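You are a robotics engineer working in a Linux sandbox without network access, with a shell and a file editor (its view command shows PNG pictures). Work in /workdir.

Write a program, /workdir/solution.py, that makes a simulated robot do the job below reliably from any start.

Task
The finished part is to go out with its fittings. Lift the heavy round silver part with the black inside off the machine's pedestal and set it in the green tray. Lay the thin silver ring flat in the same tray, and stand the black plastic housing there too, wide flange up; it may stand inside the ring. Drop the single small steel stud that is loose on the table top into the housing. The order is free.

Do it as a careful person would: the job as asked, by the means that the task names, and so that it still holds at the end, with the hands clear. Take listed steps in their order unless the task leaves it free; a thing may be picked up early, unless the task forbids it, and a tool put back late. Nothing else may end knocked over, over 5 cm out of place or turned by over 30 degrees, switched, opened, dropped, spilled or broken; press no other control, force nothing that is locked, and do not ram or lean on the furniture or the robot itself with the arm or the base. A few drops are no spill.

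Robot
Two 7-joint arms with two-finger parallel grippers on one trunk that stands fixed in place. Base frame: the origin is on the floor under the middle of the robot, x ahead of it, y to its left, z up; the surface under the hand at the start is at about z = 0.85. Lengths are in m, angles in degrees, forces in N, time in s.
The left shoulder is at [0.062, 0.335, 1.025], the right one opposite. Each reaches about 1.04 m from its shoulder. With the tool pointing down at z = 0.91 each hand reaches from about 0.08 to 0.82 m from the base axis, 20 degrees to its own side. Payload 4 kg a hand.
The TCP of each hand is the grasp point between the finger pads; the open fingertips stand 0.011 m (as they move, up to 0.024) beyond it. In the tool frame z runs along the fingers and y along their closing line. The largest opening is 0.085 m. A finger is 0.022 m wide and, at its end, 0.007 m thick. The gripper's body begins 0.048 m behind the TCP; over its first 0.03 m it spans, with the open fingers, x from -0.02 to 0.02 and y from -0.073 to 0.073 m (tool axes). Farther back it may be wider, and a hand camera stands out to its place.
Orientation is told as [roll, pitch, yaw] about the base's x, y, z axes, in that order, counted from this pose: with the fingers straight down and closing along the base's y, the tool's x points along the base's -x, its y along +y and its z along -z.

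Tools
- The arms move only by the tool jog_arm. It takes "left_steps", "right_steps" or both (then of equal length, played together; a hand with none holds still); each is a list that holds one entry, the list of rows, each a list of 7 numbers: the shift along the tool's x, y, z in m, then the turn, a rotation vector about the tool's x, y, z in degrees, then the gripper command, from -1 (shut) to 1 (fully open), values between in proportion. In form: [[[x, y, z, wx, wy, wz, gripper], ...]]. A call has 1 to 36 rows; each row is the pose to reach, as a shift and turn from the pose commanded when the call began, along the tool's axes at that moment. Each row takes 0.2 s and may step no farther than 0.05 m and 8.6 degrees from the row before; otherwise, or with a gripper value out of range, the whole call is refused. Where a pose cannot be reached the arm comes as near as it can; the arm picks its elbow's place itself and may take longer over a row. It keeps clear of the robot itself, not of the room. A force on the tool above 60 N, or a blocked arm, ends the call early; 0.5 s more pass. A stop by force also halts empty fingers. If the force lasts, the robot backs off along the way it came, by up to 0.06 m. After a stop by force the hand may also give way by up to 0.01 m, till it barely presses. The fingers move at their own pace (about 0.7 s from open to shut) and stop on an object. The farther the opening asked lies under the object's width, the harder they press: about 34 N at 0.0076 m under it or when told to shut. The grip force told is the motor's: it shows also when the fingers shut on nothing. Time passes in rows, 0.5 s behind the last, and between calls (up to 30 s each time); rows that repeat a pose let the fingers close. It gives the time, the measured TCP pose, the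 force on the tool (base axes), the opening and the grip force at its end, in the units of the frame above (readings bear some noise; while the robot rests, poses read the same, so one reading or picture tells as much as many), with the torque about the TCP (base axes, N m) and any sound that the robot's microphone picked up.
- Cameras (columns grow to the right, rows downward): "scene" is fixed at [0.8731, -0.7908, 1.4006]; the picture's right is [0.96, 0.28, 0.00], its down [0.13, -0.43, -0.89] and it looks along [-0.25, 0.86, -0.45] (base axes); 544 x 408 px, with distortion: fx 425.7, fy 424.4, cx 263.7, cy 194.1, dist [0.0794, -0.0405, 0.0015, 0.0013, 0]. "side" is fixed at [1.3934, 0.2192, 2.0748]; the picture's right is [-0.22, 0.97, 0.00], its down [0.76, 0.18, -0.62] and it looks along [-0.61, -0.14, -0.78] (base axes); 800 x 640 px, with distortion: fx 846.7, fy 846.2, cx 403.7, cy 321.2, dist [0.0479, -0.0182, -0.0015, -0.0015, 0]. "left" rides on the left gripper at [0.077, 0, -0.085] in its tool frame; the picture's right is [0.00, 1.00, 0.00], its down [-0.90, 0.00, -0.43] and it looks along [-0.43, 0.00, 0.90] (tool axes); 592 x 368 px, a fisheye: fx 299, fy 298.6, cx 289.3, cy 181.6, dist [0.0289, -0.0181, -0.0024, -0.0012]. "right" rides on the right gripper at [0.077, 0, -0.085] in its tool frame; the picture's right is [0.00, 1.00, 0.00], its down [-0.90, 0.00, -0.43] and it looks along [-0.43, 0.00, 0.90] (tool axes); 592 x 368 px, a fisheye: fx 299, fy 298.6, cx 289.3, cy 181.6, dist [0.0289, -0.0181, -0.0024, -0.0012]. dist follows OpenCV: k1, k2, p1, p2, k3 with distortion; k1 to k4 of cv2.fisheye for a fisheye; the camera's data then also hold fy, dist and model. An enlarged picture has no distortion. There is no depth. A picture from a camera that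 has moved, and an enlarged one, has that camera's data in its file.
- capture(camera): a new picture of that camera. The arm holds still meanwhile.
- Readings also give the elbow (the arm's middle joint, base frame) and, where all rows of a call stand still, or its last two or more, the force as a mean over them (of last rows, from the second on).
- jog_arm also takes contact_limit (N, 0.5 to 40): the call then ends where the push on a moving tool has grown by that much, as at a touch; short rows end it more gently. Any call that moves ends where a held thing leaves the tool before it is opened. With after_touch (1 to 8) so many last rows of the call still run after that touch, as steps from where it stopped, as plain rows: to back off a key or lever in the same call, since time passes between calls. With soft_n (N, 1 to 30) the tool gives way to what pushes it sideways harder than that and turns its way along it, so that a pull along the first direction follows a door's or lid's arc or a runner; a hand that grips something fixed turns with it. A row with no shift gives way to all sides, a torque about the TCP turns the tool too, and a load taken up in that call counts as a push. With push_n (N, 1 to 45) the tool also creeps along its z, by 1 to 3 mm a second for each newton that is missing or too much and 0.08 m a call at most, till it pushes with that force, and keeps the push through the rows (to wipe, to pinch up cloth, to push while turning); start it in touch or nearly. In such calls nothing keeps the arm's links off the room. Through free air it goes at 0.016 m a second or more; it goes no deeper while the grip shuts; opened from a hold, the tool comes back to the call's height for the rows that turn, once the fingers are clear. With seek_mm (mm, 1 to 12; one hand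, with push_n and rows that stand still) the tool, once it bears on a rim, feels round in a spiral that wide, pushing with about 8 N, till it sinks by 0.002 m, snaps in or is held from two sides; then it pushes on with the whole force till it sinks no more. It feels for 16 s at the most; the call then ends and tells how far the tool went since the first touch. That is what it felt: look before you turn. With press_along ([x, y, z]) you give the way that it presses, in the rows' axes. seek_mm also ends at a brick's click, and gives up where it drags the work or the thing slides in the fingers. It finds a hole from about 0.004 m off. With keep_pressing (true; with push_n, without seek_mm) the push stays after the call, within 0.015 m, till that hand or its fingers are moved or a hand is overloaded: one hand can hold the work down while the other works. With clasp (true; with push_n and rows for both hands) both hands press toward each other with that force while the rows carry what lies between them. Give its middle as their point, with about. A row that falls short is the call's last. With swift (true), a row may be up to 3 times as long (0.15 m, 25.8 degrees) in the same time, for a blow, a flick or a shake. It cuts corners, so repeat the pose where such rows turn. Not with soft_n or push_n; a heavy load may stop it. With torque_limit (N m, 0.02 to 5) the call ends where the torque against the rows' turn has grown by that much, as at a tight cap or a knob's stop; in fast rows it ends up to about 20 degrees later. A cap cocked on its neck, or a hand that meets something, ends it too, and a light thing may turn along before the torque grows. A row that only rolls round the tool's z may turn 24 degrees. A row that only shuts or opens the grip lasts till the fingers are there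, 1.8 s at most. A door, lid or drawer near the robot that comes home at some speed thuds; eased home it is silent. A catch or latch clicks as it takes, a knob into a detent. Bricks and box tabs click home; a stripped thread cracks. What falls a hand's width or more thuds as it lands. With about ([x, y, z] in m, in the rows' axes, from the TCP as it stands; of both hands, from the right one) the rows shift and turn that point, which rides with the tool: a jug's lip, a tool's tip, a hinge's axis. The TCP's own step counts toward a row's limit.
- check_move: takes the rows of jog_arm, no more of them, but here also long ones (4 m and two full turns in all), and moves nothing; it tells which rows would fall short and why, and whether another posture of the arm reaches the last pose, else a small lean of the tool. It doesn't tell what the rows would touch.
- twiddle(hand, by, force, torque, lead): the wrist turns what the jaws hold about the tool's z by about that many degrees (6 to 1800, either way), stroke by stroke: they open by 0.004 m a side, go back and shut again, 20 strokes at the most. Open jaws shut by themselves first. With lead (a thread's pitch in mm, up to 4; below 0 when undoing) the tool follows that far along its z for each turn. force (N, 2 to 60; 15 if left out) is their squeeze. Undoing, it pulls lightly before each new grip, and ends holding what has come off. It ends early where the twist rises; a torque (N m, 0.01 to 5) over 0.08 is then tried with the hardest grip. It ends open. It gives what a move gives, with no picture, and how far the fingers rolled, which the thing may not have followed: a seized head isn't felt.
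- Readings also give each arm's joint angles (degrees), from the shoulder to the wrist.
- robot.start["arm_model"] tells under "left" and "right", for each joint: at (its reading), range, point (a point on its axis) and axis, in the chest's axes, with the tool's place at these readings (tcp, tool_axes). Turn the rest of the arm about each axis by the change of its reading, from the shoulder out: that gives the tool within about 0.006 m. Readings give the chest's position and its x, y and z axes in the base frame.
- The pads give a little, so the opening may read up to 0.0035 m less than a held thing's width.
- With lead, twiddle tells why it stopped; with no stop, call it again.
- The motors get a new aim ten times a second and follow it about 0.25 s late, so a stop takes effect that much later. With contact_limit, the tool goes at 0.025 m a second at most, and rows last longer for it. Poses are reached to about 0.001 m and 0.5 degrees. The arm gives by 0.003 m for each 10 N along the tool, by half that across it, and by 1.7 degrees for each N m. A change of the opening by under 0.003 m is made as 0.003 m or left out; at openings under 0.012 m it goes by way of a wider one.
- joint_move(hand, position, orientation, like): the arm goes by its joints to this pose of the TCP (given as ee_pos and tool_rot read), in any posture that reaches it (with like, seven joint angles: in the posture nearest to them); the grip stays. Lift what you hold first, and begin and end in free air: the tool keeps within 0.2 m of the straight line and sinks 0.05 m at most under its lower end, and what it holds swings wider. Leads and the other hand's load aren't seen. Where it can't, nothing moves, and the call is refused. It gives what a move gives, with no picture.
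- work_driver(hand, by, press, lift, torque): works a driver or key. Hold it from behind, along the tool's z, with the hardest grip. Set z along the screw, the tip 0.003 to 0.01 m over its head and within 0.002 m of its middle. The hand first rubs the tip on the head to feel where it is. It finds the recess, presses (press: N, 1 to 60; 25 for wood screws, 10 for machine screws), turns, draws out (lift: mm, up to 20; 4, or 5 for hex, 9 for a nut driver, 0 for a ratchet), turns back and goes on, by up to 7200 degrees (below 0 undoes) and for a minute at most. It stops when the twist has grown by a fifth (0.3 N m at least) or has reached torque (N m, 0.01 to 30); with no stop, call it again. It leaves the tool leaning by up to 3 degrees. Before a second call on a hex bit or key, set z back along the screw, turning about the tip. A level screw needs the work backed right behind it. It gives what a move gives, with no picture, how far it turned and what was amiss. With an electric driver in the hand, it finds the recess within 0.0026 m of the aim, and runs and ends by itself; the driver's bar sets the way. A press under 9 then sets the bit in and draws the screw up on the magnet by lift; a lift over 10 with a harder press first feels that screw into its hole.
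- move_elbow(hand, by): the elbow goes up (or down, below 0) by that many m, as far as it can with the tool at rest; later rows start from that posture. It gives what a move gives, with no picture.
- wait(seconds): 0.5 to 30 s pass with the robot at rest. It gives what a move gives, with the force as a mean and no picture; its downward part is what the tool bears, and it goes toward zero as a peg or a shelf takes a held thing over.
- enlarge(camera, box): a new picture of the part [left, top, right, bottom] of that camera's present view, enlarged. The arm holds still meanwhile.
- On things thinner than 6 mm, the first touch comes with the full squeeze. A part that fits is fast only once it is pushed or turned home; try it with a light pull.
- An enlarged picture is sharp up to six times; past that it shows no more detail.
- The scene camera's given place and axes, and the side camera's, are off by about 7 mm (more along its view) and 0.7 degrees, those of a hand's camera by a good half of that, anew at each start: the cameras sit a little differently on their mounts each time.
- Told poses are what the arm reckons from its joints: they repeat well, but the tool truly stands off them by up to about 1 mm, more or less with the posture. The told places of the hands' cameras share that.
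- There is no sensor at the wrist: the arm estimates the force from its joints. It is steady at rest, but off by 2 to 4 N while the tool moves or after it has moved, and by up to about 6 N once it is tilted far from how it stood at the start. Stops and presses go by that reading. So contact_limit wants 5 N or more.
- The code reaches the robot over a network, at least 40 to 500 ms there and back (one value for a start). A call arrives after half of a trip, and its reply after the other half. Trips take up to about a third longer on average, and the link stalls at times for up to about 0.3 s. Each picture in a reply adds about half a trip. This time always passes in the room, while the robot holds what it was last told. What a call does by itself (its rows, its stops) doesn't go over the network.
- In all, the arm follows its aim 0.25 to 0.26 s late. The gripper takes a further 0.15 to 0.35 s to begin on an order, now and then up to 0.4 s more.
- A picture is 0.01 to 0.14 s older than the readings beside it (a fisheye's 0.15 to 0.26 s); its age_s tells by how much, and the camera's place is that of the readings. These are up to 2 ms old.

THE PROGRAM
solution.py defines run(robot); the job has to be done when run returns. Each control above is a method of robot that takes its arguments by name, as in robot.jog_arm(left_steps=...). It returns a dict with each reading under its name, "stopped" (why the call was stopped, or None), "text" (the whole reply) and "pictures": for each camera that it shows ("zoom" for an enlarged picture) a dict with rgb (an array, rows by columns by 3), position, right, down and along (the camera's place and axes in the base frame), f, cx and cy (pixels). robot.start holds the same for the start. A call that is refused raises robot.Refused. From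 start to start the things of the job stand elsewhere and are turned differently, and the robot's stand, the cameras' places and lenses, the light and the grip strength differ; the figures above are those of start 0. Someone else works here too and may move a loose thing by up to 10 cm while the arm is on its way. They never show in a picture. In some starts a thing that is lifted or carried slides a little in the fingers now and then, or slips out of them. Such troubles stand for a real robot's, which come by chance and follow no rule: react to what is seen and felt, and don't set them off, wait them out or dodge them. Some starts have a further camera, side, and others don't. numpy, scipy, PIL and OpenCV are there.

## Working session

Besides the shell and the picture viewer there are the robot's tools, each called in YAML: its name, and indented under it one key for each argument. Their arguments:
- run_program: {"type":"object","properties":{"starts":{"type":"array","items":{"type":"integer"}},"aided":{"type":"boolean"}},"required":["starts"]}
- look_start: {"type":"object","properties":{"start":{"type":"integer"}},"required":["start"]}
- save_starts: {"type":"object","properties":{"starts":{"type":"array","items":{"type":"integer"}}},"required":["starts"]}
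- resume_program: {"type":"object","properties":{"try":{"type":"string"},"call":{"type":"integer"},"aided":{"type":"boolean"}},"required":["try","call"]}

Start 0 reads:
time_s: 0.0
left_ee_pos: [0.3324, 0.1757, 1.1983]
left_tool_rot: [0.0, 0.0, -0.1]
left_force: [0.0, 0.0, 0.0]
left_ft_torque: [0.0, 0.0, 0.0]
left_grip_width: 0.0852
left_grip_force: 0.1
left_joint angles: [23.6, 0.8, -5.8, 77.7, 0.1, 101.4, 150.7]
left_elbow: [0.067, 0.3328, 1.4459]
right_ee_pos: [0.3455, -0.1481, 1.1993]
right_tool_rot: [0.0, -0.1, 0.0]
right_force: [0.0, 0.0, 0.0]
right_ft_torque: [0.0, 0.0, 0.0]
right_grip_width: 0.0852
right_grip_force: 0.1
right_joint angles: [31.8, 4.2, -0.6, 74.0, 0.1, 101.8, 147.6]
right_elbow: [0.089, -0.3179, 1.4438]
chest position: [-0.0001, -0.0, 1.0249]
chest axes: [[1.0, -0.0002, 0.0], [0.0002, 1.0, 0.0], [0.0, 0.0, 1.0]]
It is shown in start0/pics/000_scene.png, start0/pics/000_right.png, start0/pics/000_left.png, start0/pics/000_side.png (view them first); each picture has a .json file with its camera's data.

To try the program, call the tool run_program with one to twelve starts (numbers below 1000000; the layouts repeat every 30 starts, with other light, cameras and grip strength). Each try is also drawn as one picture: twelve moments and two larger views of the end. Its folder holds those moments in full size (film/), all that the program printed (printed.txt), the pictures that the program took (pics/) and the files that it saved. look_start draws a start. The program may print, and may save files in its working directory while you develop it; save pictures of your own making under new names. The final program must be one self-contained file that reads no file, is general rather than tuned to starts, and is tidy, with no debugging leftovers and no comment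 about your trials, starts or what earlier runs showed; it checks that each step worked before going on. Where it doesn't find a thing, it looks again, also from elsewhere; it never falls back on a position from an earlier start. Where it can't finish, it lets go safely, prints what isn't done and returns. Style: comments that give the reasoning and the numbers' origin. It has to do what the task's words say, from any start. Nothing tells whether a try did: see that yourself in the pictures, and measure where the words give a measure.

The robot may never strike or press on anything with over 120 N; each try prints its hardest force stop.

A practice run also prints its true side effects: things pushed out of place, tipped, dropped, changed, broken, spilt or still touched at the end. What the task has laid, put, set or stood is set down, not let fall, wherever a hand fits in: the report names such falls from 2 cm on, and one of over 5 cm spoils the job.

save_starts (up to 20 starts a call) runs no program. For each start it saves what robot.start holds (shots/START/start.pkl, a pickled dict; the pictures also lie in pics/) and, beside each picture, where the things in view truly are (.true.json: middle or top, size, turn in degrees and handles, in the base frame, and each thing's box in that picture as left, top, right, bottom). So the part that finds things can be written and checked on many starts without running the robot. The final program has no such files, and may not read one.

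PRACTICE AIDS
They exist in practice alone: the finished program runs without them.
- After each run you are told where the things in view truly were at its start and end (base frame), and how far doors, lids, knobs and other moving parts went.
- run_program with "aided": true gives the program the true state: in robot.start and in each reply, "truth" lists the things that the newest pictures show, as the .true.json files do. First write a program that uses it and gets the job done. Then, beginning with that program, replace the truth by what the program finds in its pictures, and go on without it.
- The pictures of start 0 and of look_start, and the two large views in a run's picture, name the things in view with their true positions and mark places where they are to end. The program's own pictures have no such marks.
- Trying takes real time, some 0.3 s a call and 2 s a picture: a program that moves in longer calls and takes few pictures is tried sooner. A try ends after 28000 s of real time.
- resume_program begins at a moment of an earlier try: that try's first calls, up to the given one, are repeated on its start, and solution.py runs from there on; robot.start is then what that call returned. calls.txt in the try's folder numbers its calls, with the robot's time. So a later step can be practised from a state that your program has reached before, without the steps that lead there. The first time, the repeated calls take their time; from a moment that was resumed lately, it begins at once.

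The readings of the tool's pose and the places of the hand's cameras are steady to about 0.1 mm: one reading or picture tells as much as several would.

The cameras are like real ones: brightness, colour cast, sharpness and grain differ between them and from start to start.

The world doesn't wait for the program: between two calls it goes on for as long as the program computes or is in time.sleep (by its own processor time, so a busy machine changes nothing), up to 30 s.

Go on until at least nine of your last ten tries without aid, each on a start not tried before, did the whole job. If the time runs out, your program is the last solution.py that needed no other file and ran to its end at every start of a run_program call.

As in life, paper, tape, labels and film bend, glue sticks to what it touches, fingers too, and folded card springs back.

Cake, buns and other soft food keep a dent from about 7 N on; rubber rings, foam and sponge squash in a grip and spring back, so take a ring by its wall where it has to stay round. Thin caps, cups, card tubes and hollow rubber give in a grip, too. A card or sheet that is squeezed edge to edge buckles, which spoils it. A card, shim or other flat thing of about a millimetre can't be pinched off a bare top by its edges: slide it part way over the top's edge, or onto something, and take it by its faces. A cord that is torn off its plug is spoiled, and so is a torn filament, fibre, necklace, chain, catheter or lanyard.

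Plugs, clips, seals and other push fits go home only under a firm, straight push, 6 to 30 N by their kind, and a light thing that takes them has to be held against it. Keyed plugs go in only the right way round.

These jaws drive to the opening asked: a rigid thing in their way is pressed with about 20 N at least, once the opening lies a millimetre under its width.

```bash
cd /workdir; ls -laR . | head -60; cat start0/pics/*.json
```

```text
.:
total 16
drwxr-xr-x  4 agent agent 4096 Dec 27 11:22 .
drwxr-xr-x 22 root  root  4096 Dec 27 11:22 ..
drwxr-xr-x  2 agent agent 4096 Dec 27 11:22 pics
drwxr-xr-x  3 agent agent 4096 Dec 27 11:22 start0

./pics:
total 8
drwxr-xr-x 2 agent agent 4096 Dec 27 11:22 .
drwxr-xr-x 4 agent agent 4096 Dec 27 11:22 ..

./start0:
total 12
drwxr-xr-x 3 agent agent 4096 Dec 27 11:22 .
drwxr-xr-x 4 agent agent 4096 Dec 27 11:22 ..
drwxr-xr-x 2 agent agent 4096 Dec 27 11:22 pics

./start0/pics:
total 1596
drwxr-xr-x 2 agent agent   4096 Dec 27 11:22 .
drwxr-xr-x 3 agent agent   4096 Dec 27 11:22 ..
-rw-r--r-- 1 agent agent    270 Jan  1  1970 000_left.json
-rw-r--r-- 1 agent agent 324252 Jan  1  1970 000_left.png
-rw-r--r-- 1 agent agent    274 Jan  1  1970 000_right.json
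-rw-r--r-- 1 agent agent 269663 Jan  1  1970 000_right.png
-rw-r--r-- 1 agent agent    275 Jan  1  1970 000_scene.json
-rw-r--r-- 1 agent agent 369664 Jan  1  1970 000_scene.png
-rw-r--r-- 1 agent agent    277 Jan  1  1970 000_side.json
-rw-r--r-- 1 agent agent 634963 Jan  1  1970 000_side.png
{"position": [0.2551, 0.176, 1.2839], "right": [0.0022, 1.0, 0.0008], "down": [0.902, -0.0023, 0.4317], "along": [0.4317, -0.0002, -0.902], "f": 299.0, "cx": 289.3, "cy": 181.6, "fy": 298.6, "dist": [0.0289, -0.0181, -0.0024, -0.0012], "model": "fisheye", "age_s": 0.21}{"position": [0.2686, -0.1472, 1.2846], "right": [0.0012, 1.0, 0.0008], "down": [0.9017, -0.0014, 0.4324], "along": [0.4324, 0.0003, -0.9017], "f": 299.0, "cx": 289.3, "cy": 181.6, "fy": 298.6, "dist": [0.0289, -0.0181, -0.0024, -0.0012], "model": "fisheye", "age_s": 0.197}{"position": [0.8731, -0.7908, 1.4006], "right": [0.9595, 0.2816, 0.0], "down": [0.1267, -0.4319, -0.893], "along": [-0.2514, 0.8568, -0.4501], "f": 425.7, "cx": 263.7, "cy": 194.1, "fy": 424.4, "dist": [0.0794, -0.0405, 0.0015, 0.0013, 0], "model": "radial", "age_s": 0.027}{"position": [1.3934, 0.2192, 2.0748], "right": [-0.2239, 0.9746, 0.0], "down": [0.7623, 0.1752, -0.623], "along": [-0.6072, -0.1395, -0.7822], "f": 846.7, "cx": 403.7, "cy": 321.2, "fy": 846.2, "dist": [0.0479, -0.0182, -0.0015, -0.0015, 0], "model": "radial", "age_s": 0.025}
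```

View /workdir/start0/pics/000_scene.png

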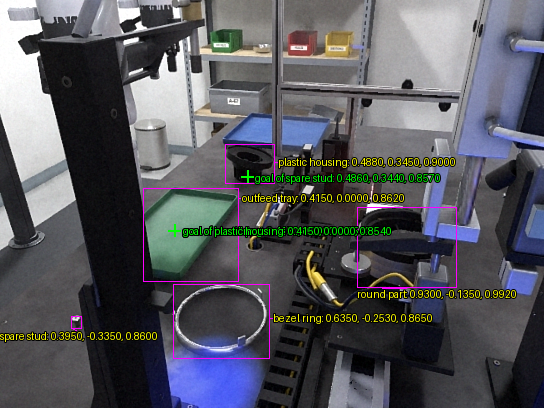

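View /workdir/start0/pics/000_side.png

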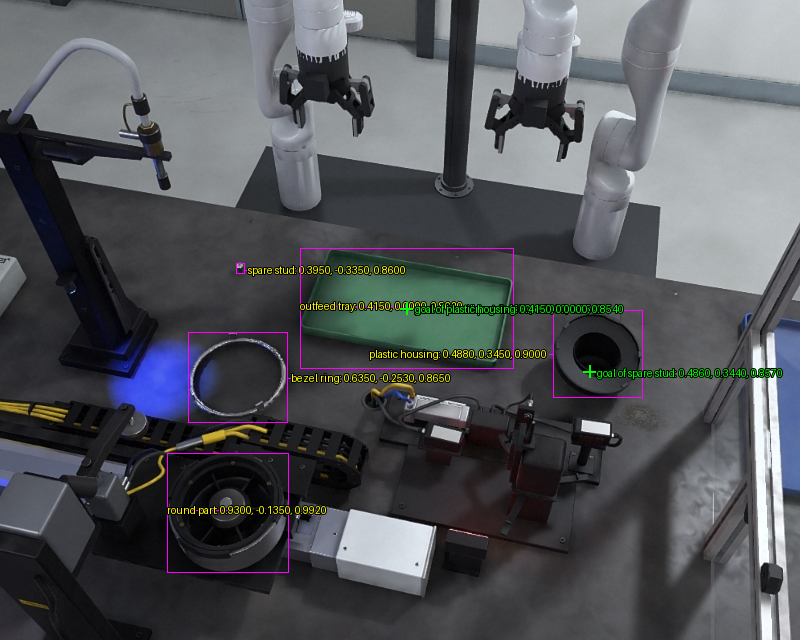

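View /workdir/start0/pics/000_left.png

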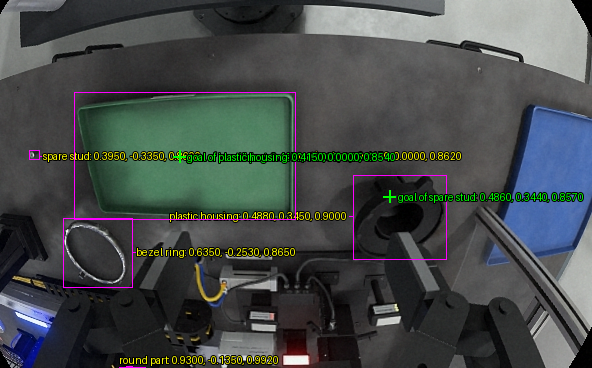

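View /workdir/start0/pics/000_right.png

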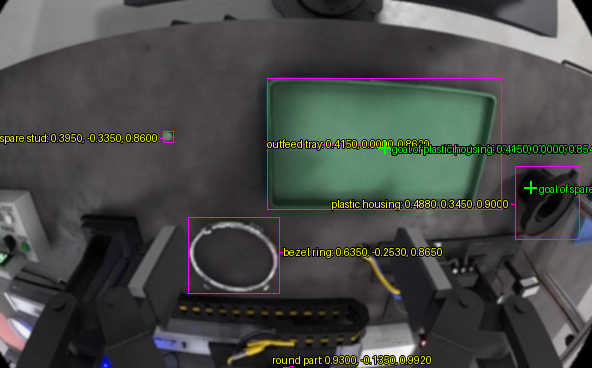

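save_starts:
  starts: [0,1,2,3,4,5,6,7,8,9,10,11,12,13,14,15,16,17,18,19]

```text
shots/0: start.pkl, pics/000_scene.true.json, pics/000_right.true.json, pics/000_left.true.json, pics/000_side.true.json
shots/1: start.pkl, pics/000_scene.true.json, pics/000_right.true.json, pics/000_left.true.json, pics/000_side.true.json
shots/2: start.pkl, pics/000_scene.true.json, pics/000_right.true.json, pics/000_left.true.json, pics/000_side.true.json
shots/3: start.pkl, pics/000_scene.true.json, pics/000_right.true.json, pics/000_left.true.json, pics/000_side.true.json
shots/4: start.pkl, pics/000_scene.true.json, pics/000_right.true.json, pics/000_left.true.json, pics/000_side.true.json
shots/5: start.pkl, pics/000_scene.true.json, pics/000_right.true.json, pics/000_left.true.json, pics/000_side.true.json
shots/6: start.pkl, pics/000_scene.true.json, pics/000_right.true.json, pics/000_left.true.json, pics/000_side.true.json
shots/7: start.pkl, pics/000_scene.true.json, pics/000_right.true.json, pics/000_left.true.json, pics/000_side.true.json
shots/8: start.pkl, pics/000_scene.true.json, pics/000_right.true.json, pics/000_left.true.json, pics/000_side.true.json
shots/9: start.pkl, pics/000_scene.true.json, pics/000_right.true.json, pics/000_left.true.json, pics/000_side.true.json
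shots/10: start.pkl, pics/000_scene.true.json, pics/000_right.true.json, pics/000_left.true.json, pics/000_side.true.json
shots/11: start.pkl, pics/000_scene.true.json, pics/000_right.true.json, pics/000_left.true.json, pics/000_side.true.json
shots/12: start.pkl, pics/000_scene.true.json, pics/000_right.true.json, pics/000_left.true.json, pics/000_side.true.json
shots/13: start.pkl, pics/000_scene.true.json, pics/000_right.true.json, pics/000_left.true.json, pics/000_side.true.json
shots/14: start.pkl, pics/000_scene.true.json, pics/000_right.true.json, pics/000_left.true.json, pics/000_side.true.json
shots/15: start.pkl, pics/000_scene.true.json, pics/000_right.true.json, pics/000_left.true.json, pics/000_side.true.json
shots/16: start.pkl, pics/000_scene.true.json, pics/000_right.true.json, pics/000_left.true.json, pics/000_side.true.json
shots/17: start.pkl, pics/000_scene.true.json, pics/000_right.true.json, pics/000_left.true.json, pics/000_side.true.json
shots/18: start.pkl, pics/000_scene.true.json, pics/000_right.true.json, pics/000_left.true.json, pics/000_side.true.json
shots/19: start.pkl, pics/000_scene.true.json, pics/000_right.true.json, pics/000_left.true.json, pics/000_side.true.json
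```

```bash
cd /workdir; nproc; free -g; python3 -c "import numpy, scipy, cv2, PIL; print(numpy.__version__, scipy.__version__, cv2.__version__, PIL.__version__)"; python3 --version; pip list 2>/dev/null
```

```text
2
               total        used        free      shared  buff/cache   available
Mem:               3           0           3           0           0           3
Swap:              0           0           0
2.3.5 1.16.1 4.12.0 12.3.0
Python 3.13.15
```

```bash
cd /workdir; ls shots/0 shots/0/pics; cat shots/0/pics/000_side.true.json; echo; python3 -c "
import pickle
d=pickle.load(open('shots/0/start.pkl','rb'))
for k,v in d.items():
    if k=='pictures':
        for c,p in v.items(): print(c,{a:(b if a!='rgb' else b.shape) for a,b in p.items()})
    else: print(k,':',v)
"
```

```text
shots/0:
pics
start.pkl

shots/0/pics:
000_left.json
000_left.png
000_left.true.json
000_right.json
000_right.png
000_right.true.json
000_scene.json
000_scene.png
000_scene.true.json
000_side.json
000_side.png
000_side.true.json
{"time_s": 0.0, "things": [{"name": "round part", "centre": [0.93, -0.135, 0.992], "size": [0.157, 0.15, 0.06], "yaw": -90.0, "tilt": 0, "foot_top_z": [0.962, 1.022], "box": [167, 453, 288, 572]}, {"name": "outfeed tray", "top": [0.415, 0.0, 0.854], "size": [0.344, 0.184], "yaw": -90.0}, {"name": "bezel ring", "centre": [0.635, -0.253, 0.865], "size": [0.171, 0.168, 0.03], "yaw": 176.0, "tilt": 0, "foot_top_z": [0.85, 0.88], "box": [188, 332, 287, 422]}, {"name": "plastic housing", "centre": [0.488, 0.345, 0.9], "size": [0.161, 0.144, 0.1], "yaw": -15.0, "tilt": 0, "foot_top_z": [0.85, 0.95], "box": [553, 310, 642, 397]}, {"name": "spare stud", "centre": [0.395, -0.335, 0.86], "size": [0.014, 0.013, 0.02], "yaw": -17.0, "tilt": 0, "foot_top_z": [0.85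, 0.869], "box": [236, 263, 244, 273]}, {"name": "outfeed tray", "centre": [0.415, 0.0, 0.862], "size": [0.36, 0.2, 0.024], "yaw": -90.0, "tilt": 0, "foot_top_z": [0.85, 0.874], "box": [300, 248, 513, 368]}]}
stopped : None
text : time_s: 0.0
left_ee_pos: [0.3324, 0.1757, 1.1983]
left_tool_rot: [0.0, 0.0, -0.1]
left_force: [0.0, 0.0, 0.0]
left_ft_torque: [0.0, 0.0, 0.0]
left_grip_width: 0.0852
left_grip_force: 0.1
left_joint angles: [23.6, 0.8, -5.8, 77.7, 0.1, 101.4, 150.7]
left_elbow: [0.067, 0.3328, 1.4459]
right_ee_pos: [0.3455, -0.1481, 1.1993]
right_tool_rot: [0.0, -0.1, 0.0]
right_force: [0.0, 0.0, 0.0]
right_ft_torque: [0.0, 0.0, 0.0]
right_grip_width: 0.0852
right_grip_force: 0.1
right_joint angles: [31.8, 4.2, -0.6, 74.0, 0.1, 101.8, 147.6]
right_elbow: [0.089, -0.3179, 1.4438]
chest position: [-0.0001, -0.0, 1.0249]
chest axes: [[1.0, -0.0002, 0.0], [0.0002, 1.0, 0.0], [0.0, 0.0, 1.0]]
time_s : 0.0
left_ee_pos : [0.3324, 0.1757, 1.1983]
left_tool_rot : [0.0, 0.0, -0.1]
left_force : [0.0, 0.0, 0.0]
left_ft_torque : [0.0, 0.0, 0.0]
left_grip_width : 0.0852
left_grip_force : 0.1
left_joint angles : [23.6, 0.8, -5.8, 77.7, 0.1, 101.4, 150.7]
left_elbow : [0.067, 0.3328, 1.4459]
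right_ee_pos : [0.3455, -0.1481, 1.1993]
right_tool_rot : [0.0, -0.1, 0.0]
right_force : [0.0, 0.0, 0.0]
right_ft_torque : [0.0, 0.0, 0.0]
right_grip_width : 0.0852
right_grip_force : 0.1
right_joint angles : [31.8, 4.2, -0.6, 74.0, 0.1, 101.8, 147.6]
right_elbow : [0.089, -0.3179, 1.4438]
chest position : [-0.0001, -0.0, 1.0249]
chest axes : [[1.0, -0.0002, 0.0], [0.0002, 1.0, 0.0], [0.0, 0.0, 1.0]]
scene {'position': array([ 0.8731, -0.7908,  1.4006]), 'right': array([0.9595, 0.2816, 0.    ]), 'down': array([ 0.1267, -0.4319, -0.893 ]), 'along': array([-0.2514,  0.8568, -0.4501]), 'f': 425.7, 'cx': 263.7, 'cy': 194.1, 'fy': 424.4, 'dist': array([ 0.0794, -0.0405,  0.0015,  0.0013,  0.    ]), 'model': 'radial', 'age_s': 0.027, 'rgb': (408, 544, 3)}
right {'position': array([ 0.2686, -0.1472,  1.2846]), 'right': array([1.2e-03, 1.0e+00, 8.0e-04]), 'down': array([ 0.9017, -0.0014,  0.4324]), 'along': array([ 4.324e-01,  3.000e-04, -9.017e-01]), 'f': 299.0, 'cx': 289.3, 'cy': 181.6, 'fy': 298.6, 'dist': array([ 0.0289, -0.0181, -0.0024, -0.0012]), 'model': 'fisheye', 'age_s': 0.197, 'rgb': (368, 592, 3)}
left {'position': array([0.2551, 0.176 , 1.2839]), 'right': array([2.2e-03, 1.0e+00, 8.0e-04]), 'down': array([ 0.902 , -0.0023,  0.4317]), 'along': array([ 4.317e-01, -2.000e-04, -9.020e-01]), 'f': 299.0, 'cx': 289.3, 'cy': 181.6, 'fy': 298.6, 'dist': array([ 0.0289, -0.0181, -0.0024, -0.0012]), 'model': 'fisheye', 'age_s': 0.21, 'rgb': (368, 592, 3)}
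side {'position': array([1.3934, 0.2192, 2.0748]), 'right': array([-0.2239,  0.9746,  0.    ]), 'down': array([ 0.7623,  0.1752, -0.623 ]), 'along': array([-0.6072, -0.1395, -0.7822]), 'f': 846.7, 'cx': 403.7, 'cy': 321.2, 'fy': 846.2, 'dist': array([ 0.0479, -0.0182, -0.0015, -0.0015,  0.    ]), 'model': 'radial', 'age_s': 0.025, 'rgb': (640, 800, 3)}
arm_model : {'left': {'at': [23.62, 0.83, -5.77, 77.71, 0.09, 101.44, 150.67], 'range': [[-175.0, 175.0], [-126.0, 126.0], [-175.0, 175.0], [2.0, 145.0], [-175.0, 175.0], [-117.0, 117.0], [-175.0, 175.0]], 'point': [[0.06, 0.33, -0.1284], [0.0622, 0.3349, 0.0], [0.0675, 0.3395, 0.2104], [0.0672, 0.3328, 0.4207], [0.242, 0.227, 0.4622], [0.3324, 0.176, 0.4832], [0.3324, 0.1758, 0.3157]], 'axis': [[0.0, 0.0, -1.0], [0.4007, 0.9162, 0.0], [0.0133, -0.0058, 0.9999], [0.4907, 0.8713, -0.0015], [0.8541, -0.4807, 0.1987], [0.4905, 0.8715, 0.0], [0.0004, -0.0002, -1.0]], 'slides': [False, False, False, False, False, False, False], 'tcp': [0.3325, 0.1757, 0.1737], 'tool_axes': [[-1.0, 0.0008, -0.0004], [0.0008, 1.0, -0.0002], [0.0004, -0.0002, -1.0]]}, 'right': {'at': [31.82, 4.19, -0.58, 73.99, 0.09, 101.79, 147.62], 'range': [[-175.0, 175.0], [-126.0, 126.0], [-175.0, 175.0], [2.0, 145.0], [-175.0, 175.0], [-117.0, 117.0], [-175.0, 175.0]], 'point': [[0.06, -0.33, -0.1284], [0.0628, -0.3346, 0.0], [0.0793, -0.3319, 0.2098], [0.0889, -0.3184, 0.4196], [0.2577, -0.2037, 0.4623], [0.3452, -0.148, 0.4841], [0.3453, -0.1479, 0.3166]], 'axis': [[0.0, 0.0, 1.0], [-0.5273, 0.8497, 0.0], [-0.0621, -0.0385, -0.9973], [-0.5359, 0.8443, 0.0007], [-0.8265, -0.5244, -0.2049], [-0.5356, 0.8445, -0.0008], [-0.001, 0.0004, 1.0]], 'slides': [False, False, False, False, False, False, False], 'tcp': [0.3454, -0.148, 0.1746], 'tool_axes': [[-1.0, 0.0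, -0.001], [0.0, 1.0, -0.0004], [0.001, -0.0004, -1.0]]}}
```

save_starts:
  starts: [20,21,22,23,24,25,26,27,28,29]

```text
shots/20: start.pkl, pics/000_scene.true.json, pics/000_right.true.json, pics/000_left.true.json, pics/000_side.true.json
shots/21: start.pkl, pics/000_scene.true.json, pics/000_right.true.json, pics/000_left.true.json, pics/000_side.true.json
shots/22: start.pkl, pics/000_scene.true.json, pics/000_right.true.json, pics/000_left.true.json, pics/000_side.true.json
shots/23: start.pkl, pics/000_scene.true.json, pics/000_right.true.json, pics/000_left.true.json, pics/000_side.true.json
shots/24: start.pkl, pics/000_scene.true.json, pics/000_right.true.json, pics/000_left.true.json, pics/000_side.true.json
shots/25: start.pkl, pics/000_scene.true.json, pics/000_right.true.json, pics/000_left.true.json, pics/000_side.true.json
shots/26: start.pkl, pics/000_scene.true.json, pics/000_right.true.json, pics/000_left.true.json, pics/000_side.true.json
shots/27: start.pkl, pics/000_scene.true.json, pics/000_right.true.json, pics/000_left.true.json, pics/000_side.true.json
shots/28: start.pkl, pics/000_scene.true.json, pics/000_right.true.json, pics/000_left.true.json, pics/000_side.true.json
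shots/29: start.pkl, pics/000_scene.true.json, pics/000_right.true.json, pics/000_left.true.json, pics/000_side.true.json
```

```bash
cd /workdir; python3 -c "
import pickle,json,glob
for s in range(30):
    d=pickle.load(open(f'shots/{s}/start.pkl','rb'))
    T={}
    for f in glob.glob(f'shots/{s}/pics/*.true.json'):
        for t in json.load(open(f))['things']:
            if 'centre' in t: T[t['name']]=t
    print(s,list(d['pictures']),d['left_ee_pos'],d['right_ee_pos'],d['chest position'],d['chest axes'][0])
    for n in sorted(T):
        t=T[n]; print('    ',n,t['centre'],t['size'],t['yaw'],t['tilt'],t['foot_top_z'])
"
```

```text
0 ['scene', 'right', 'left', 'side'] [0.3324, 0.1757, 1.1983] [0.3455, -0.1481, 1.1993] [-0.0001, -0.0, 1.0249] [1.0, -0.0002, 0.0]
     bezel ring [0.635, -0.253, 0.865] [0.171, 0.168, 0.03] 176.0 0 [0.85, 0.88]
     outfeed tray [0.415, 0.0, 0.862] [0.36, 0.2, 0.024] -90.0 0 [0.85, 0.874]
     plastic housing [0.488, 0.345, 0.9] [0.161, 0.144, 0.1] -15.0 0 [0.85, 0.95]
     round part [0.93, -0.135, 0.992] [0.157, 0.15, 0.06] -90.0 0 [0.962, 1.022]
     spare stud [0.395, -0.335, 0.86] [0.014, 0.013, 0.02] -17.0 0 [0.85, 0.869]
1 ['scene', 'right', 'left', 'side'] [0.3439, 0.1524, 1.2128] [0.3534, -0.129, 1.1765] [-0.0001, 0.0001, 1.0249] [1.0, -0.0002, 0.0]
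     bezel ring [0.642, -0.12, 0.865] [0.171, 0.168, 0.03] -90.0 0 [0.85, 0.88]
     outfeed tray [0.412, 0.0, 0.862] [0.36, 0.2, 0.024] -90.0 0 [0.85, 0.874]
     plastic housing [0.422, 0.326, 0.9] [0.161, 0.144, 0.1] -167.0 0 [0.85, 0.95]
     round part [0.93, -0.135, 0.992] [0.157, 0.15, 0.06] -90.0 0 [0.962, 1.022]
     spare stud [0.317, -0.261, 0.86] [0.014, 0.013, 0.02] -112.0 0 [0.85, 0.869]
2 ['scene', 'right', 'left', 'side'] [0.351, 0.1347, 1.1773] [0.34, -0.1614, 1.177] [0.0001, -0.0, 1.0248] [1.0, -0.0002, 0.0]
     bezel ring [0.645, -0.162, 0.865] [0.171, 0.168, 0.03] -83.0 0 [0.85, 0.88]
     outfeed tray [0.421, 0.05, 0.862] [0.36, 0.2, 0.024] -90.0 0 [0.85, 0.874]
     plastic housing [0.307, 0.354, 0.9] [0.161, 0.144, 0.1] 88.0 0 [0.85, 0.95]
     round part [0.93, -0.085, 0.992] [0.157, 0.15, 0.06] -90.0 0 [0.962, 1.022]
     spare stud [0.294, -0.398, 0.86] [0.014, 0.013, 0.02] -142.0 0 [0.85, 0.869]
3 ['scene', 'right', 'left', 'side'] [0.3498, 0.1381, 1.2009] [0.3176, -0.2015, 1.2353] [-0.0001, 0.0, 1.0248] [1.0, -0.0002, 0.0]
     bezel ring [0.642, -0.152, 0.865] [0.171, 0.168, 0.03] 92.0 0 [0.85, 0.88]
     outfeed tray [0.419, -0.05, 0.862] [0.36, 0.2, 0.024] -90.0 0 [0.85, 0.874]
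     plastic housing [0.374, 0.299, 0.9] [0.161, 0.144, 0.1] -13.0 0 [0.85, 0.95]
     round part [0.93, -0.185, 0.992] [0.157, 0.15, 0.06] -90.0 0 [0.962, 1.022]
     spare stud [0.312, -0.412, 0.86] [0.014, 0.013, 0.02] 13.0 0 [0.85, 0.869]
4 ['scene', 'right', 'left', 'side'] [0.3388, 0.1639, 1.1767] [0.3388, -0.1633, 1.1767] [0.0001, 0.0001, 1.0249] [1.0, -0.0002, 0.0]
     bezel ring [0.647, -0.072, 0.865] [0.171, 0.168, 0.03] -7.0 0 [0.85, 0.88]
     outfeed tray [0.408, 0.0, 0.862] [0.36, 0.2, 0.024] -90.0 0 [0.85, 0.874]
     plastic housing [0.345, 0.314, 0.9] [0.161, 0.144, 0.1] -172.0 0 [0.85, 0.95]
     round part [0.93, -0.135, 0.992] [0.157, 0.15, 0.06] -90.0 0 [0.962, 1.022]
     spare stud [0.3, -0.283, 0.86] [0.014, 0.013, 0.02] 157.0 0 [0.85, 0.869]
5 ['scene', 'right', 'left', 'side'] [0.3515, 0.1342, 1.1769] [0.3572, -0.1162, 1.1767] [0.0001, -0.0002, 1.0247] [1.0, -0.0002, 0.0]
     bezel ring [0.628, -0.25, 0.865] [0.171, 0.168, 0.03] 175.0 0 [0.85, 0.88]
     outfeed tray [0.399, 0.0, 0.862] [0.36, 0.2, 0.024] -90.0 0 [0.85, 0.874]
     plastic housing [0.368, 0.355, 0.9] [0.161, 0.144, 0.1] -86.0 0 [0.85, 0.95]
     round part [0.93, -0.135, 0.992] [0.157, 0.15, 0.06] -90.0 0 [0.962, 1.022]
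     spare stud [0.276, -0.227, 0.86] [0.014, 0.013, 0.02] -45.0 0 [0.85, 0.869]
6 ['scene', 'right', 'left', 'side'] [0.3862, 0.2495, 1.1769] [0.3476, -0.1448, 1.2117] [0.0, -0.0001, 1.0248] [1.0, -0.0002, 0.0]
     bezel ring [0.638, -0.07, 0.865] [0.171, 0.168, 0.03] -90.0 0 [0.85, 0.88]
     outfeed tray [0.408, 0.05, 0.862] [0.36, 0.2, 0.024] -90.0 0 [0.85, 0.874]
     plastic housing [0.432, 0.37, 0.9] [0.161, 0.144, 0.1] 178.0 0 [0.85, 0.95]
     round part [0.93, -0.085, 0.992] [0.157, 0.15, 0.06] -90.0 0 [0.962, 1.022]
     spare stud [0.433, -0.328, 0.86] [0.014, 0.013, 0.02] 56.0 0 [0.85, 0.869]
7 ['scene', 'right', 'left', 'side'] [0.3395, 0.1624, 1.177] [0.3391, -0.1607, 1.1769] [-0.0002, 0.0, 1.0248] [1.0, -0.0002, 0.0]
     bezel ring [0.548, -0.103, 0.865] [0.171, 0.168, 0.03] 6.0 0 [0.85, 0.88]
     outfeed tray [0.309, 0.0, 0.862] [0.36, 0.2, 0.024] -90.0 0 [0.85, 0.874]
     plastic housing [0.346, 0.309, 0.9] [0.161, 0.144, 0.1] -167.0 0 [0.85, 0.95]
     round part [0.93, -0.135, 0.992] [0.157, 0.15, 0.06] -90.0 0 [0.962, 1.022]
     spare stud [0.397, -0.49, 0.86] [0.014, 0.013, 0.02] 109.0 0 [0.85, 0.869]
8 ['scene', 'right', 'left', 'side'] [0.3446, 0.1504, 1.1771] [0.3461, -0.1492, 1.1771] [-0.0001, 0.0002, 1.0247] [1.0, -0.0002, 0.0]
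     bezel ring [0.636, -0.12, 0.865] [0.171, 0.168, 0.03] -90.0 0 [0.85, 0.88]
     outfeed tray [0.406, 0.0, 0.862] [0.36, 0.2, 0.024] -90.0 0 [0.85, 0.874]
     plastic housing [0.38, 0.316, 0.9] [0.161, 0.144, 0.1] 10.0 0 [0.85, 0.95]
     round part [0.93, -0.135, 0.992] [0.157, 0.15, 0.06] -90.0 0 [0.962, 1.022]
     spare stud [0.316, -0.383, 0.86] [0.014, 0.013, 0.02] -43.0 0 [0.85, 0.869]
9 ['scene', 'right', 'left', 'side'] [0.3548, 0.1249, 1.2162] [0.3824, -0.2547, 1.1975] [-0.0001, -0.0002, 1.0249] [1.0, -0.0002, 0.0]
     bezel ring [0.646, -0.256, 0.865] [0.171, 0.168, 0.03] 93.0 0 [0.85, 0.88]
     outfeed tray [0.429, -0.05, 0.862] [0.36, 0.2, 0.024] -90.0 0 [0.85, 0.874]
     plastic housing [0.428, 0.232, 0.9] [0.161, 0.144, 0.1] 174.0 0 [0.85, 0.95]
     round part [0.93, -0.185, 0.992] [0.157, 0.15, 0.06] -90.0 0 [0.962, 1.022]
     spare stud [0.309, -0.321, 0.86] [0.014, 0.013, 0.02] 0.0 0 [0.85, 0.869]
10 ['scene', 'right', 'left', 'side'] [0.403, 0.2227, 1.1777] [0.3649, -0.092, 1.2159] [-0.0, 0.0001, 1.0246] [1.0, -0.0002, 0.0]
     bezel ring [0.627, -0.115, 0.865] [0.171, 0.168, 0.03] -6.0 0 [0.85, 0.88]
     outfeed tray [0.359, 0.05, 0.862] [0.36, 0.2, 0.024] -90.0 0 [0.85, 0.874]
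     plastic housing [0.387, 0.376, 0.9] [0.161, 0.144, 0.1] 178.0 0 [0.85, 0.95]
     round part [0.98, -0.085, 0.992] [0.157, 0.15, 0.06] -90.0 0 [0.962, 1.022]
     spare stud [0.543, -0.351, 0.86] [0.014, 0.013, 0.02] -24.0 0 [0.85, 0.869]
11 ['scene', 'right', 'left', 'side'] [0.3518, 0.1338, 1.1769] [0.3478, -0.1435, 1.1771] [-0.0001, -0.0, 1.0249] [1.0, -0.0002, 0.0]
     bezel ring [0.599, -0.228, 0.865] [0.171, 0.168, 0.03] -88.0 0 [0.85, 0.88]
     outfeed tray [0.344, 0.0, 0.862] [0.36, 0.2, 0.024] -90.0 0 [0.85, 0.874]
     plastic housing [0.476, 0.289, 0.9] [0.161, 0.144, 0.1] 171.0 0 [0.85, 0.95]
     round part [0.93, -0.135, 0.992] [0.157, 0.15, 0.06] -90.0 0 [0.962, 1.022]
     spare stud [0.421, -0.49, 0.86] [0.014, 0.013, 0.02] 159.0 0 [0.85, 0.869]
12 ['scene', 'right', 'left', 'side'] [0.3282, 0.1839, 1.2291] [0.3515, -0.1344, 1.1768] [0.0001, 0.0, 1.0247] [1.0, -0.0002, 0.0]
     bezel ring [0.633, -0.071, 0.865] [0.171, 0.168, 0.03] -84.0 0 [0.85, 0.88]
     outfeed tray [0.404, 0.0, 0.862] [0.36, 0.2, 0.024] -90.0 0 [0.85, 0.874]
     plastic housing [0.407, 0.308, 0.9] [0.161, 0.144, 0.1] -103.0 0 [0.85, 0.95]
     round part [0.93, -0.135, 0.992] [0.157, 0.15, 0.06] -90.0 0 [0.962, 1.022]
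     spare stud [0.306, -0.285, 0.86] [0.014, 0.013, 0.02] 99.0 0 [0.85, 0.869]
13 ['scene', 'right', 'left', 'side'] [0.3577, 0.1161, 1.1768] [0.3586, -0.114, 1.1771] [-0.0001, -0.0, 1.0247] [1.0, 0.0, 0.0]
     bezel ring [0.64, -0.248, 0.865] [0.171, 0.168, 0.03] 176.0 0 [0.85, 0.88]
     outfeed tray [0.415, 0.0, 0.862] [0.36, 0.2, 0.024] -90.0 0 [0.85, 0.874]
     plastic housing [0.402, 0.308, 0.9] [0.161, 0.144, 0.1] 174.0 0 [0.85, 0.95]
     round part [0.93, -0.134, 0.992] [0.157, 0.15, 0.06] -90.0 0 [0.962, 1.022]
     spare stud [0.417, -0.207, 0.86] [0.014, 0.013, 0.02] 104.0 0 [0.85, 0.869]
14 ['scene', 'right', 'left', 'side'] [0.348, 0.1421, 1.177] [0.3463, -0.1472, 1.1771] [0.0, -0.0002, 1.0248] [1.0, -0.0002, 0.0]
     bezel ring [0.557, -0.223, 0.865] [0.171, 0.168, 0.03] 91.0 0 [0.85, 0.88]
     outfeed tray [0.343, 0.05, 0.862] [0.36, 0.2, 0.024] -90.0 0 [0.85, 0.874]
     plastic housing [0.399, 0.364, 0.9] [0.161, 0.144, 0.1] -5.0 0 [0.85, 0.95]
     round part [0.93, -0.085, 0.992] [0.157, 0.15, 0.06] -90.0 0 [0.962, 1.022]
     spare stud [0.274, -0.347, 0.86] [0.014, 0.013, 0.02] 30.0 0 [0.85, 0.869]
15 ['scene', 'right', 'left', 'side'] [0.396, 0.233, 1.1773] [0.3608, -0.1048, 1.202] [0.0001, -0.0, 1.0248] [1.0, -0.0002, 0.0]
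     bezel ring [0.641, -0.11, 0.865] [0.171, 0.168, 0.03] 95.0 0 [0.85, 0.88]
     outfeed tray [0.322, 0.05, 0.862] [0.36, 0.2, 0.024] -90.0 0 [0.85, 0.874]
     plastic housing [0.415, 0.375, 0.9] [0.161, 0.144, 0.1] -2.0 0 [0.85, 0.95]
     round part [0.93, -0.085, 0.992] [0.157, 0.15, 0.06] -90.0 0 [0.962, 1.022]
     spare stud [0.26, -0.361, 0.86] [0.014, 0.013, 0.02] 136.0 0 [0.85, 0.869]
16 ['scene', 'right', 'left', 'side'] [0.3574, 0.1158, 1.2196] [0.331, -0.1785, 1.2416] [0.0002, -0.0001, 1.0249] [1.0, 0.0, 0.0]
     bezel ring [0.605, -0.215, 0.865] [0.171, 0.168, 0.03] 7.0 0 [0.85, 0.88]
     outfeed tray [0.325, 0.0, 0.862] [0.36, 0.2, 0.024] -90.0 0 [0.85, 0.874]
     plastic housing [0.308, 0.341, 0.9] [0.161, 0.144, 0.1] 80.0 0 [0.85, 0.95]
     round part [0.93, -0.134, 0.992] [0.157, 0.15, 0.06] -90.0 0 [0.962, 1.022]
     spare stud [0.273, -0.352, 0.86] [0.014, 0.013, 0.02] 50.0 0 [0.85, 0.869]
17 ['scene', 'right', 'left', 'side'] [0.3467, 0.1461, 1.1767] [0.3557, -0.1234, 1.1769] [0.0, 0.0001, 1.0249] [1.0, 0.0, 0.0]
     bezel ring [0.577, -0.275, 0.865] [0.171, 0.168, 0.03] -94.0 0 [0.85, 0.88]
     outfeed tray [0.331, 0.0, 0.862] [0.36, 0.2, 0.024] -90.0 0 [0.85, 0.874]
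     plastic housing [0.361, 0.355, 0.9] [0.161, 0.144, 0.1] 84.0 0 [0.85, 0.95]
     round part [0.93, -0.134, 0.992] [0.157, 0.15, 0.06] -90.0 0 [0.962, 1.022]
     spare stud [0.447, -0.246, 0.86] [0.014, 0.013, 0.02] 122.0 0 [0.85, 0.869]
18 ['scene', 'right', 'left', 'side'] [0.3924, 0.2401, 1.1771] [0.4609, -0.5854, 1.1769] [0.0001, -0.0, 1.0248] [1.0, 0.0, 0.0]
     bezel ring [0.65, -0.021, 0.865] [0.171, 0.168, 0.03] -90.0 0 [0.85, 0.88]Traceback (most recent call last):
  File "<string>", line 11, in <module>
    t=T[n]; print('    ',n,t['centre'],t['size'],t['yaw'],t['tilt'],t['foot_top_z'])
                                       ~^^^^^^^^
KeyError: 'size'
```

```bash
cd /workdir; cat > truth.py <<'E'
import pickle,json,glob
def load(s):
    d=pickle.load(open(f'/workdir/shots/{s}/start.pkl','rb'))
    T={}
    for f in glob.glob(f'/workdir/shots/{s}/pics/*.true.json'):
        for t in json.load(open(f))['things']:
            if 'centre' in t and 'size' in t: T[t['name']]=t
            elif 'centre' in t: T.setdefault(t['name'],t)
    return d,T
E
python3 -c "
from truth import *
for s in range(18,30):
    d,T=load(s)
    print(s,list(d['pictures']),d['left_ee_pos'],d['right_ee_pos'],d['left_tool_rot'],d['right_tool_rot'])
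    for n in sorted(T):
        t=T[n]; print('    ',n,t['centre'],t.get('yaw'),t.get('foot_top_z'))
"; cat shots/18/pics/000_scene.true.json
```

```text
18 ['scene', 'right', 'left', 'side'] [0.3924, 0.2401, 1.1771] [0.4609, -0.5854, 1.1769] [0.0, -0.1, 0.0] [0.0, 0.0, 0.0]
     bezel ring [0.65, -0.021, 0.865] -90.0 [0.85, 0.88]
     clamp switch [0.653, -0.74, 0.922] None None
     count button [0.59, -0.805, 0.915] None None
     gauge button [0.59, -0.705, 0.915] None None
     left stake button [0.664, -0.69, 0.915] None None
     outfeed tray [0.42, 0.099, 0.862] -90.0 [0.85, 0.874]
     plastic housing [0.39, 0.407, 0.9] 105.0 [0.85, 0.95]
     read button [0.59, -0.755, 0.915] None None
     reset button [0.655, -0.85, 0.915] None None
     round part [0.98, -0.084, 0.992] -90.0 [0.962, 1.022]
     spare stud [0.544, -0.188, 0.86] 77.0 [0.85, 0.869]
     to-load button [0.59, -0.86, 0.915] None None
     to-press button [0.59, -0.91, 0.915] None None
19 ['scene', 'right', 'left', 'side'] [0.3532, 0.1291, 1.2089] [0.3617, -0.1037, 1.1771] [0.0, 0.0, 0.0] [0.0, 0.0, 0.0]
     bezel ring [0.672, -0.077, 0.865] 6.0 [0.85, 0.88]
     outfeed tray [0.372, 0.0, 0.862] -90.0 [0.85, 0.874]
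     plastic housing [0.412, 0.279, 0.9] 172.0 [0.85, 0.95]
     round part [0.98, -0.135, 0.992] -90.0 [0.962, 1.022]
     spare stud [0.507, -0.242, 0.86] 99.0 [0.85, 0.869]
20 ['scene', 'right', 'left', 'side'] [0.3919, 0.2404, 1.1773] [0.3527, -0.1308, 1.1771] [-0.1, 0.1, -0.1] [0.0, 0.0, 0.0]
     bezel ring [0.626, -0.117, 0.865] 86.0 [0.85, 0.88]
     outfeed tray [0.422, 0.05, 0.862] -90.0 [0.85, 0.874]
     plastic housing [0.409, 0.351, 0.9] 89.0 [0.85, 0.95]
     round part [0.93, -0.085, 0.992] -90.0 [0.962, 1.022]
     spare stud [0.361, -0.272, 0.86] -51.0 [0.85, 0.869]
21 ['scene', 'right', 'left', 'side'] [0.3318, 0.1772, 1.2136] [0.341, -0.1576, 1.1762] [0.0, 0.0, -0.1] [-0.2, 0.0, 0.5]
     bezel ring [0.644, -0.193, 0.865] 6.0 [0.85, 0.88]
     outfeed tray [0.43, 0.0, 0.862] -90.0 [0.85, 0.874]
     plastic housing [0.316, 0.337, 0.9] -85.0 [0.85, 0.95]
     round part [0.93, -0.135, 0.992] -90.0 [0.962, 1.022]
     spare stud [0.454, -0.326, 0.86] -24.0 [0.85, 0.869]
22 ['scene', 'right', 'left', 'side'] [0.3489, 0.1417, 1.1763] [0.3511, -0.1336, 1.2183] [0.1, 0.1, 0.0] [0.0, 0.0, 0.1]
     bezel ring [0.663, -0.213, 0.865] 173.0 [0.85, 0.88]
     outfeed tray [0.31, 0.0, 0.862] -90.0 [0.85, 0.874]
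     plastic housing [0.376, 0.32, 0.9] 1.0 [0.85, 0.95]
     round part [0.93, -0.135, 0.992] -90.0 [0.962, 1.022]
     spare stud [0.413, -0.395, 0.86] 70.0 [0.85, 0.869]
23 ['scene', 'right', 'left', 'side'] [0.3343, 0.1728, 1.1768] [0.3416, -0.1575, 1.2167] [0.0, 0.0, 0.0] [0.0, 0.0, -0.1]
     bezel ring [0.636, -0.12, 0.865] -90.0 [0.85, 0.88]
     outfeed tray [0.406, 0.0, 0.862] -90.0 [0.85, 0.874]
     plastic housing [0.466, 0.31, 0.9] 99.0 [0.85, 0.95]
     round part [0.93, -0.135, 0.992] -90.0 [0.962, 1.022]
     spare stud [0.454, -0.231, 0.86] -54.0 [0.85, 0.869]
24 ['scene', 'right', 'left', 'side'] [0.3507, 0.1358, 1.1768] [0.3365, -0.1687, 1.1772] [0.0, 0.0, 0.0] [0.0, 0.0, 0.0]
     bezel ring [0.655, -0.12, 0.865] -90.0 [0.85, 0.88]
     outfeed tray [0.425, 0.0, 0.862] -90.0 [0.85, 0.874]
     plastic housing [0.296, 0.285, 0.9] 170.0 [0.85, 0.95]
     round part [0.93, -0.135, 0.992] -90.0 [0.962, 1.022]
     spare stud [0.413, -0.331, 0.86] -161.0 [0.85, 0.869]
25 ['scene', 'right', 'left', 'side'] [0.385, 0.2507, 1.1766] [0.3563, -0.1187, 1.1767] [0.1, 0.1, -0.3] [0.0, 0.1, 0.0]
     bezel ring [0.659, -0.026, 0.865] 94.0 [0.85, 0.88]
     outfeed tray [0.353, 0.05, 0.862] -90.0 [0.85, 0.874]
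     plastic housing [0.468, 0.354, 0.9] -176.0 [0.85, 0.95]
     round part [0.98, -0.085, 0.992] -90.0 [0.962, 1.022]
     spare stud [0.465, -0.209, 0.86] -30.0 [0.85, 0.869]
26 ['scene', 'right', 'left', 'side'] [0.3378, 0.1666, 1.1778] [0.3402, -0.1601, 1.177] [0.1, -0.3, -0.2] [0.0, 0.0, 0.0]
     bezel ring [0.632, -0.12, 0.865] -90.0 [0.85, 0.88]
     outfeed tray [0.402, 0.0, 0.862] -90.0 [0.85, 0.874]
     plastic housing [0.468, 0.312, 0.9] -104.0 [0.85, 0.95]
     round part [0.93, -0.135, 0.992] -90.0 [0.962, 1.022]
     spare stud [0.364, -0.447, 0.86] -173.0 [0.85, 0.869]
27 ['scene', 'right', 'left', 'side'] [0.3445, 0.1511, 1.2209] [0.3484, -0.1389, 1.1769] [0.1, 0.1, 0.0] [0.0, 0.1, 0.1]
     bezel ring [0.665, -0.07, 0.865] -90.0 [0.85, 0.88]
     outfeed tray [0.437, 0.05, 0.862] -90.0 [0.85, 0.874]
     plastic housing [0.373, 0.336, 0.9] -170.0 [0.85, 0.95]
     round part [0.93, -0.085, 0.992] -90.0 [0.962, 1.022]
     spare stud [0.366, -0.299, 0.86] -73.0 [0.85, 0.869]
28 ['scene', 'right', 'left', 'side'] [0.3434, 0.1548, 1.2242] [0.3433, -0.1547, 1.1772] [0.0, 0.0, 0.1] [0.0, 0.0, 0.0]
     bezel ring [0.561, -0.328, 0.865] -88.0 [0.85, 0.88]
     outfeed tray [0.42, 0.001, 0.862] -90.0 [0.85, 0.874]
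     plastic housing [0.508, 0.303, 0.9] -9.0 [0.85, 0.95]
     round part [0.98, -0.185, 0.992] -90.0 [0.962, 1.022]
     spare stud [0.316, -0.294, 0.86] -6.0 [0.85, 0.869]
29 ['scene', 'right', 'left', 'side'] [0.3326, 0.1758, 1.1769] [0.3323, -0.1761, 1.177] [0.0, 0.0, 0.0] [0.0, 0.0, 0.0]
     bezel ring [0.658, -0.182, 0.865] 92.0 [0.85, 0.88]
     outfeed tray [0.426, 0.0, 0.862] -90.0 [0.85, 0.874]
     plastic housing [0.343, 0.298, 0.9] -88.0 [0.85, 0.95]
     round part [0.93, -0.135, 0.992] -90.0 [0.962, 1.022]
     spare stud [0.491, -0.279, 0.86] 7.0 [0.85, 0.869]
{"time_s": 0.0, "things": [{"name": "round part", "centre": [0.98, -0.084, 0.992], "size": [0.157, 0.15, 0.06], "yaw": -90.0, "tilt": 0, "foot_top_z": [0.962, 1.022], "box": [182, 299, 249, 367]}, {"name": "outfeed tray", "top": [0.42, 0.099, 0.854], "size": [0.344, 0.184], "yaw": -90.0}, {"name": "bezel ring", "centre": [0.65, -0.021, 0.865], "size": [0.171, 0.168, 0.03], "yaw": -90.0, "tilt": 0, "foot_top_z": [0.85, 0.88], "box": [234, 195, 290, 249]}, {"name": "plastic housing", "centre": [0.39, 0.407, 0.9], "size": [0.161, 0.144, 0.1], "yaw": 105.0, "tilt": 0, "foot_top_z": [0.85, 0.95], "box": [389, 132, 442, 175]}, {"name": "spare stud", "centre": [0.544, -0.188, 0.86], "size": [0.014, 0.013, 0.02], "yaw": 77.0, "tilt": 0, "foot_top_z": [0.85, 0.869]}, {"name": "gauge button", "centre": [0.59, -0.705, 0.915], "handles": [[0.59, -0.705, 0.919]], "moves": "slides", "axis": [0.0, 0.0, -1.0], "now": -0.0, "shut_open": [0.0, 0.004], "box": [33, 163, 41, 171]}, {"name": "read button", "centre": [0.59, -0.755, 0.915], "handles": [[0.59, -0.755, 0.919]], "moves": "slides", "axis": [0.0, 0.0, -1.0], "now": -0.0, "shut_open": [0.0, 0.004], "box": [16, 161, 25, 168]}, {"name": "left stake button", "centre":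 [0.664, -0.69, 0.915], "handles": [[0.664, -0.69, 0.919]], "moves": "slides", "axis": [0.0, 0.0, -1.0], "now": -0.0, "shut_open": [0.0, 0.004], "box": [29, 187, 39, 194]}, {"name": "outfeed tray", "centre": [0.42, 0.099, 0.862], "size": [0.36, 0.2, 0.024], "yaw": -90.0, "tilt": 0, "foot_top_z": [0.85, 0.874], "box": [249, 121, 369, 194]}, {"name": "clamp switch", "centre": [0.653, -0.74, 0.922], "handles": [[0.653, -0.74, 0.928]], "moves": "turns", "axis": [0.0, 0.0, -1.0], "pivot": [0.653, -0.74, 0.91], "now": 0.0, "shut_open": [0.0, 60.0], "box": [10, 176, 25, 191]}, {"name": "count button", "centre": [0.59, -0.805, 0.915], "handles": [[0.59, -0.805, 0.919]], "moves": "slides", "axis": [0.0, 0.0, -1.0], "now": -0.0, "shut_open": [0.0, 0.004], "box": [-1, 159, 8, 167]}, {"name": "to-load button", "centre": [0.59, -0.86, 0.915], "handles": [[0.59, -0.86, 0.919]], "moves": "slides", "axis": [0.0, 0.0, -1.0], "now": -0.0, "shut_open": [0.0, 0.004], "box": [-20, 156, -10, 164]}, {"name": "reset button", "centre": [0.655, -0.85, 0.915], "handles": [[0.655, -0.85, 0.919]], "moves": "slides", "axis": [0.0, 0.0, -1.0], "now": -0.0, "shut_open": [0.0, 0.004], "box": [-24, 177, -15, 184]}, {"name": "to-press button", "centre": [0.59, -0.91, 0.915], "handles": [[0.59, -0.91, 0.919]], "moves": "slides", "axis": [0.0, 0.0, -1.0], "now": -0.0, "shut_open": [0.0, 0.004]}]}
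```

```bash
cd /workdir; mkdir -p v; python3 -c "
from PIL import Image
for k,rng in enumerate([range(0,6),range(6,12),range(12,18),range(18,24),range(24,30)]):
    W=Image.new('RGB',(800*3,640*2))
    for i,s in enumerate(rng):
        try: W.paste(Image.open(f'shots/{s}/pics/000_side.png'),((i%3)*800,(i//3)*640))
        except Exception as e: print(s,e)
    W.resize((1800,960)).save(f'v/side{k}.png')
"
```

```text
(no output)
```

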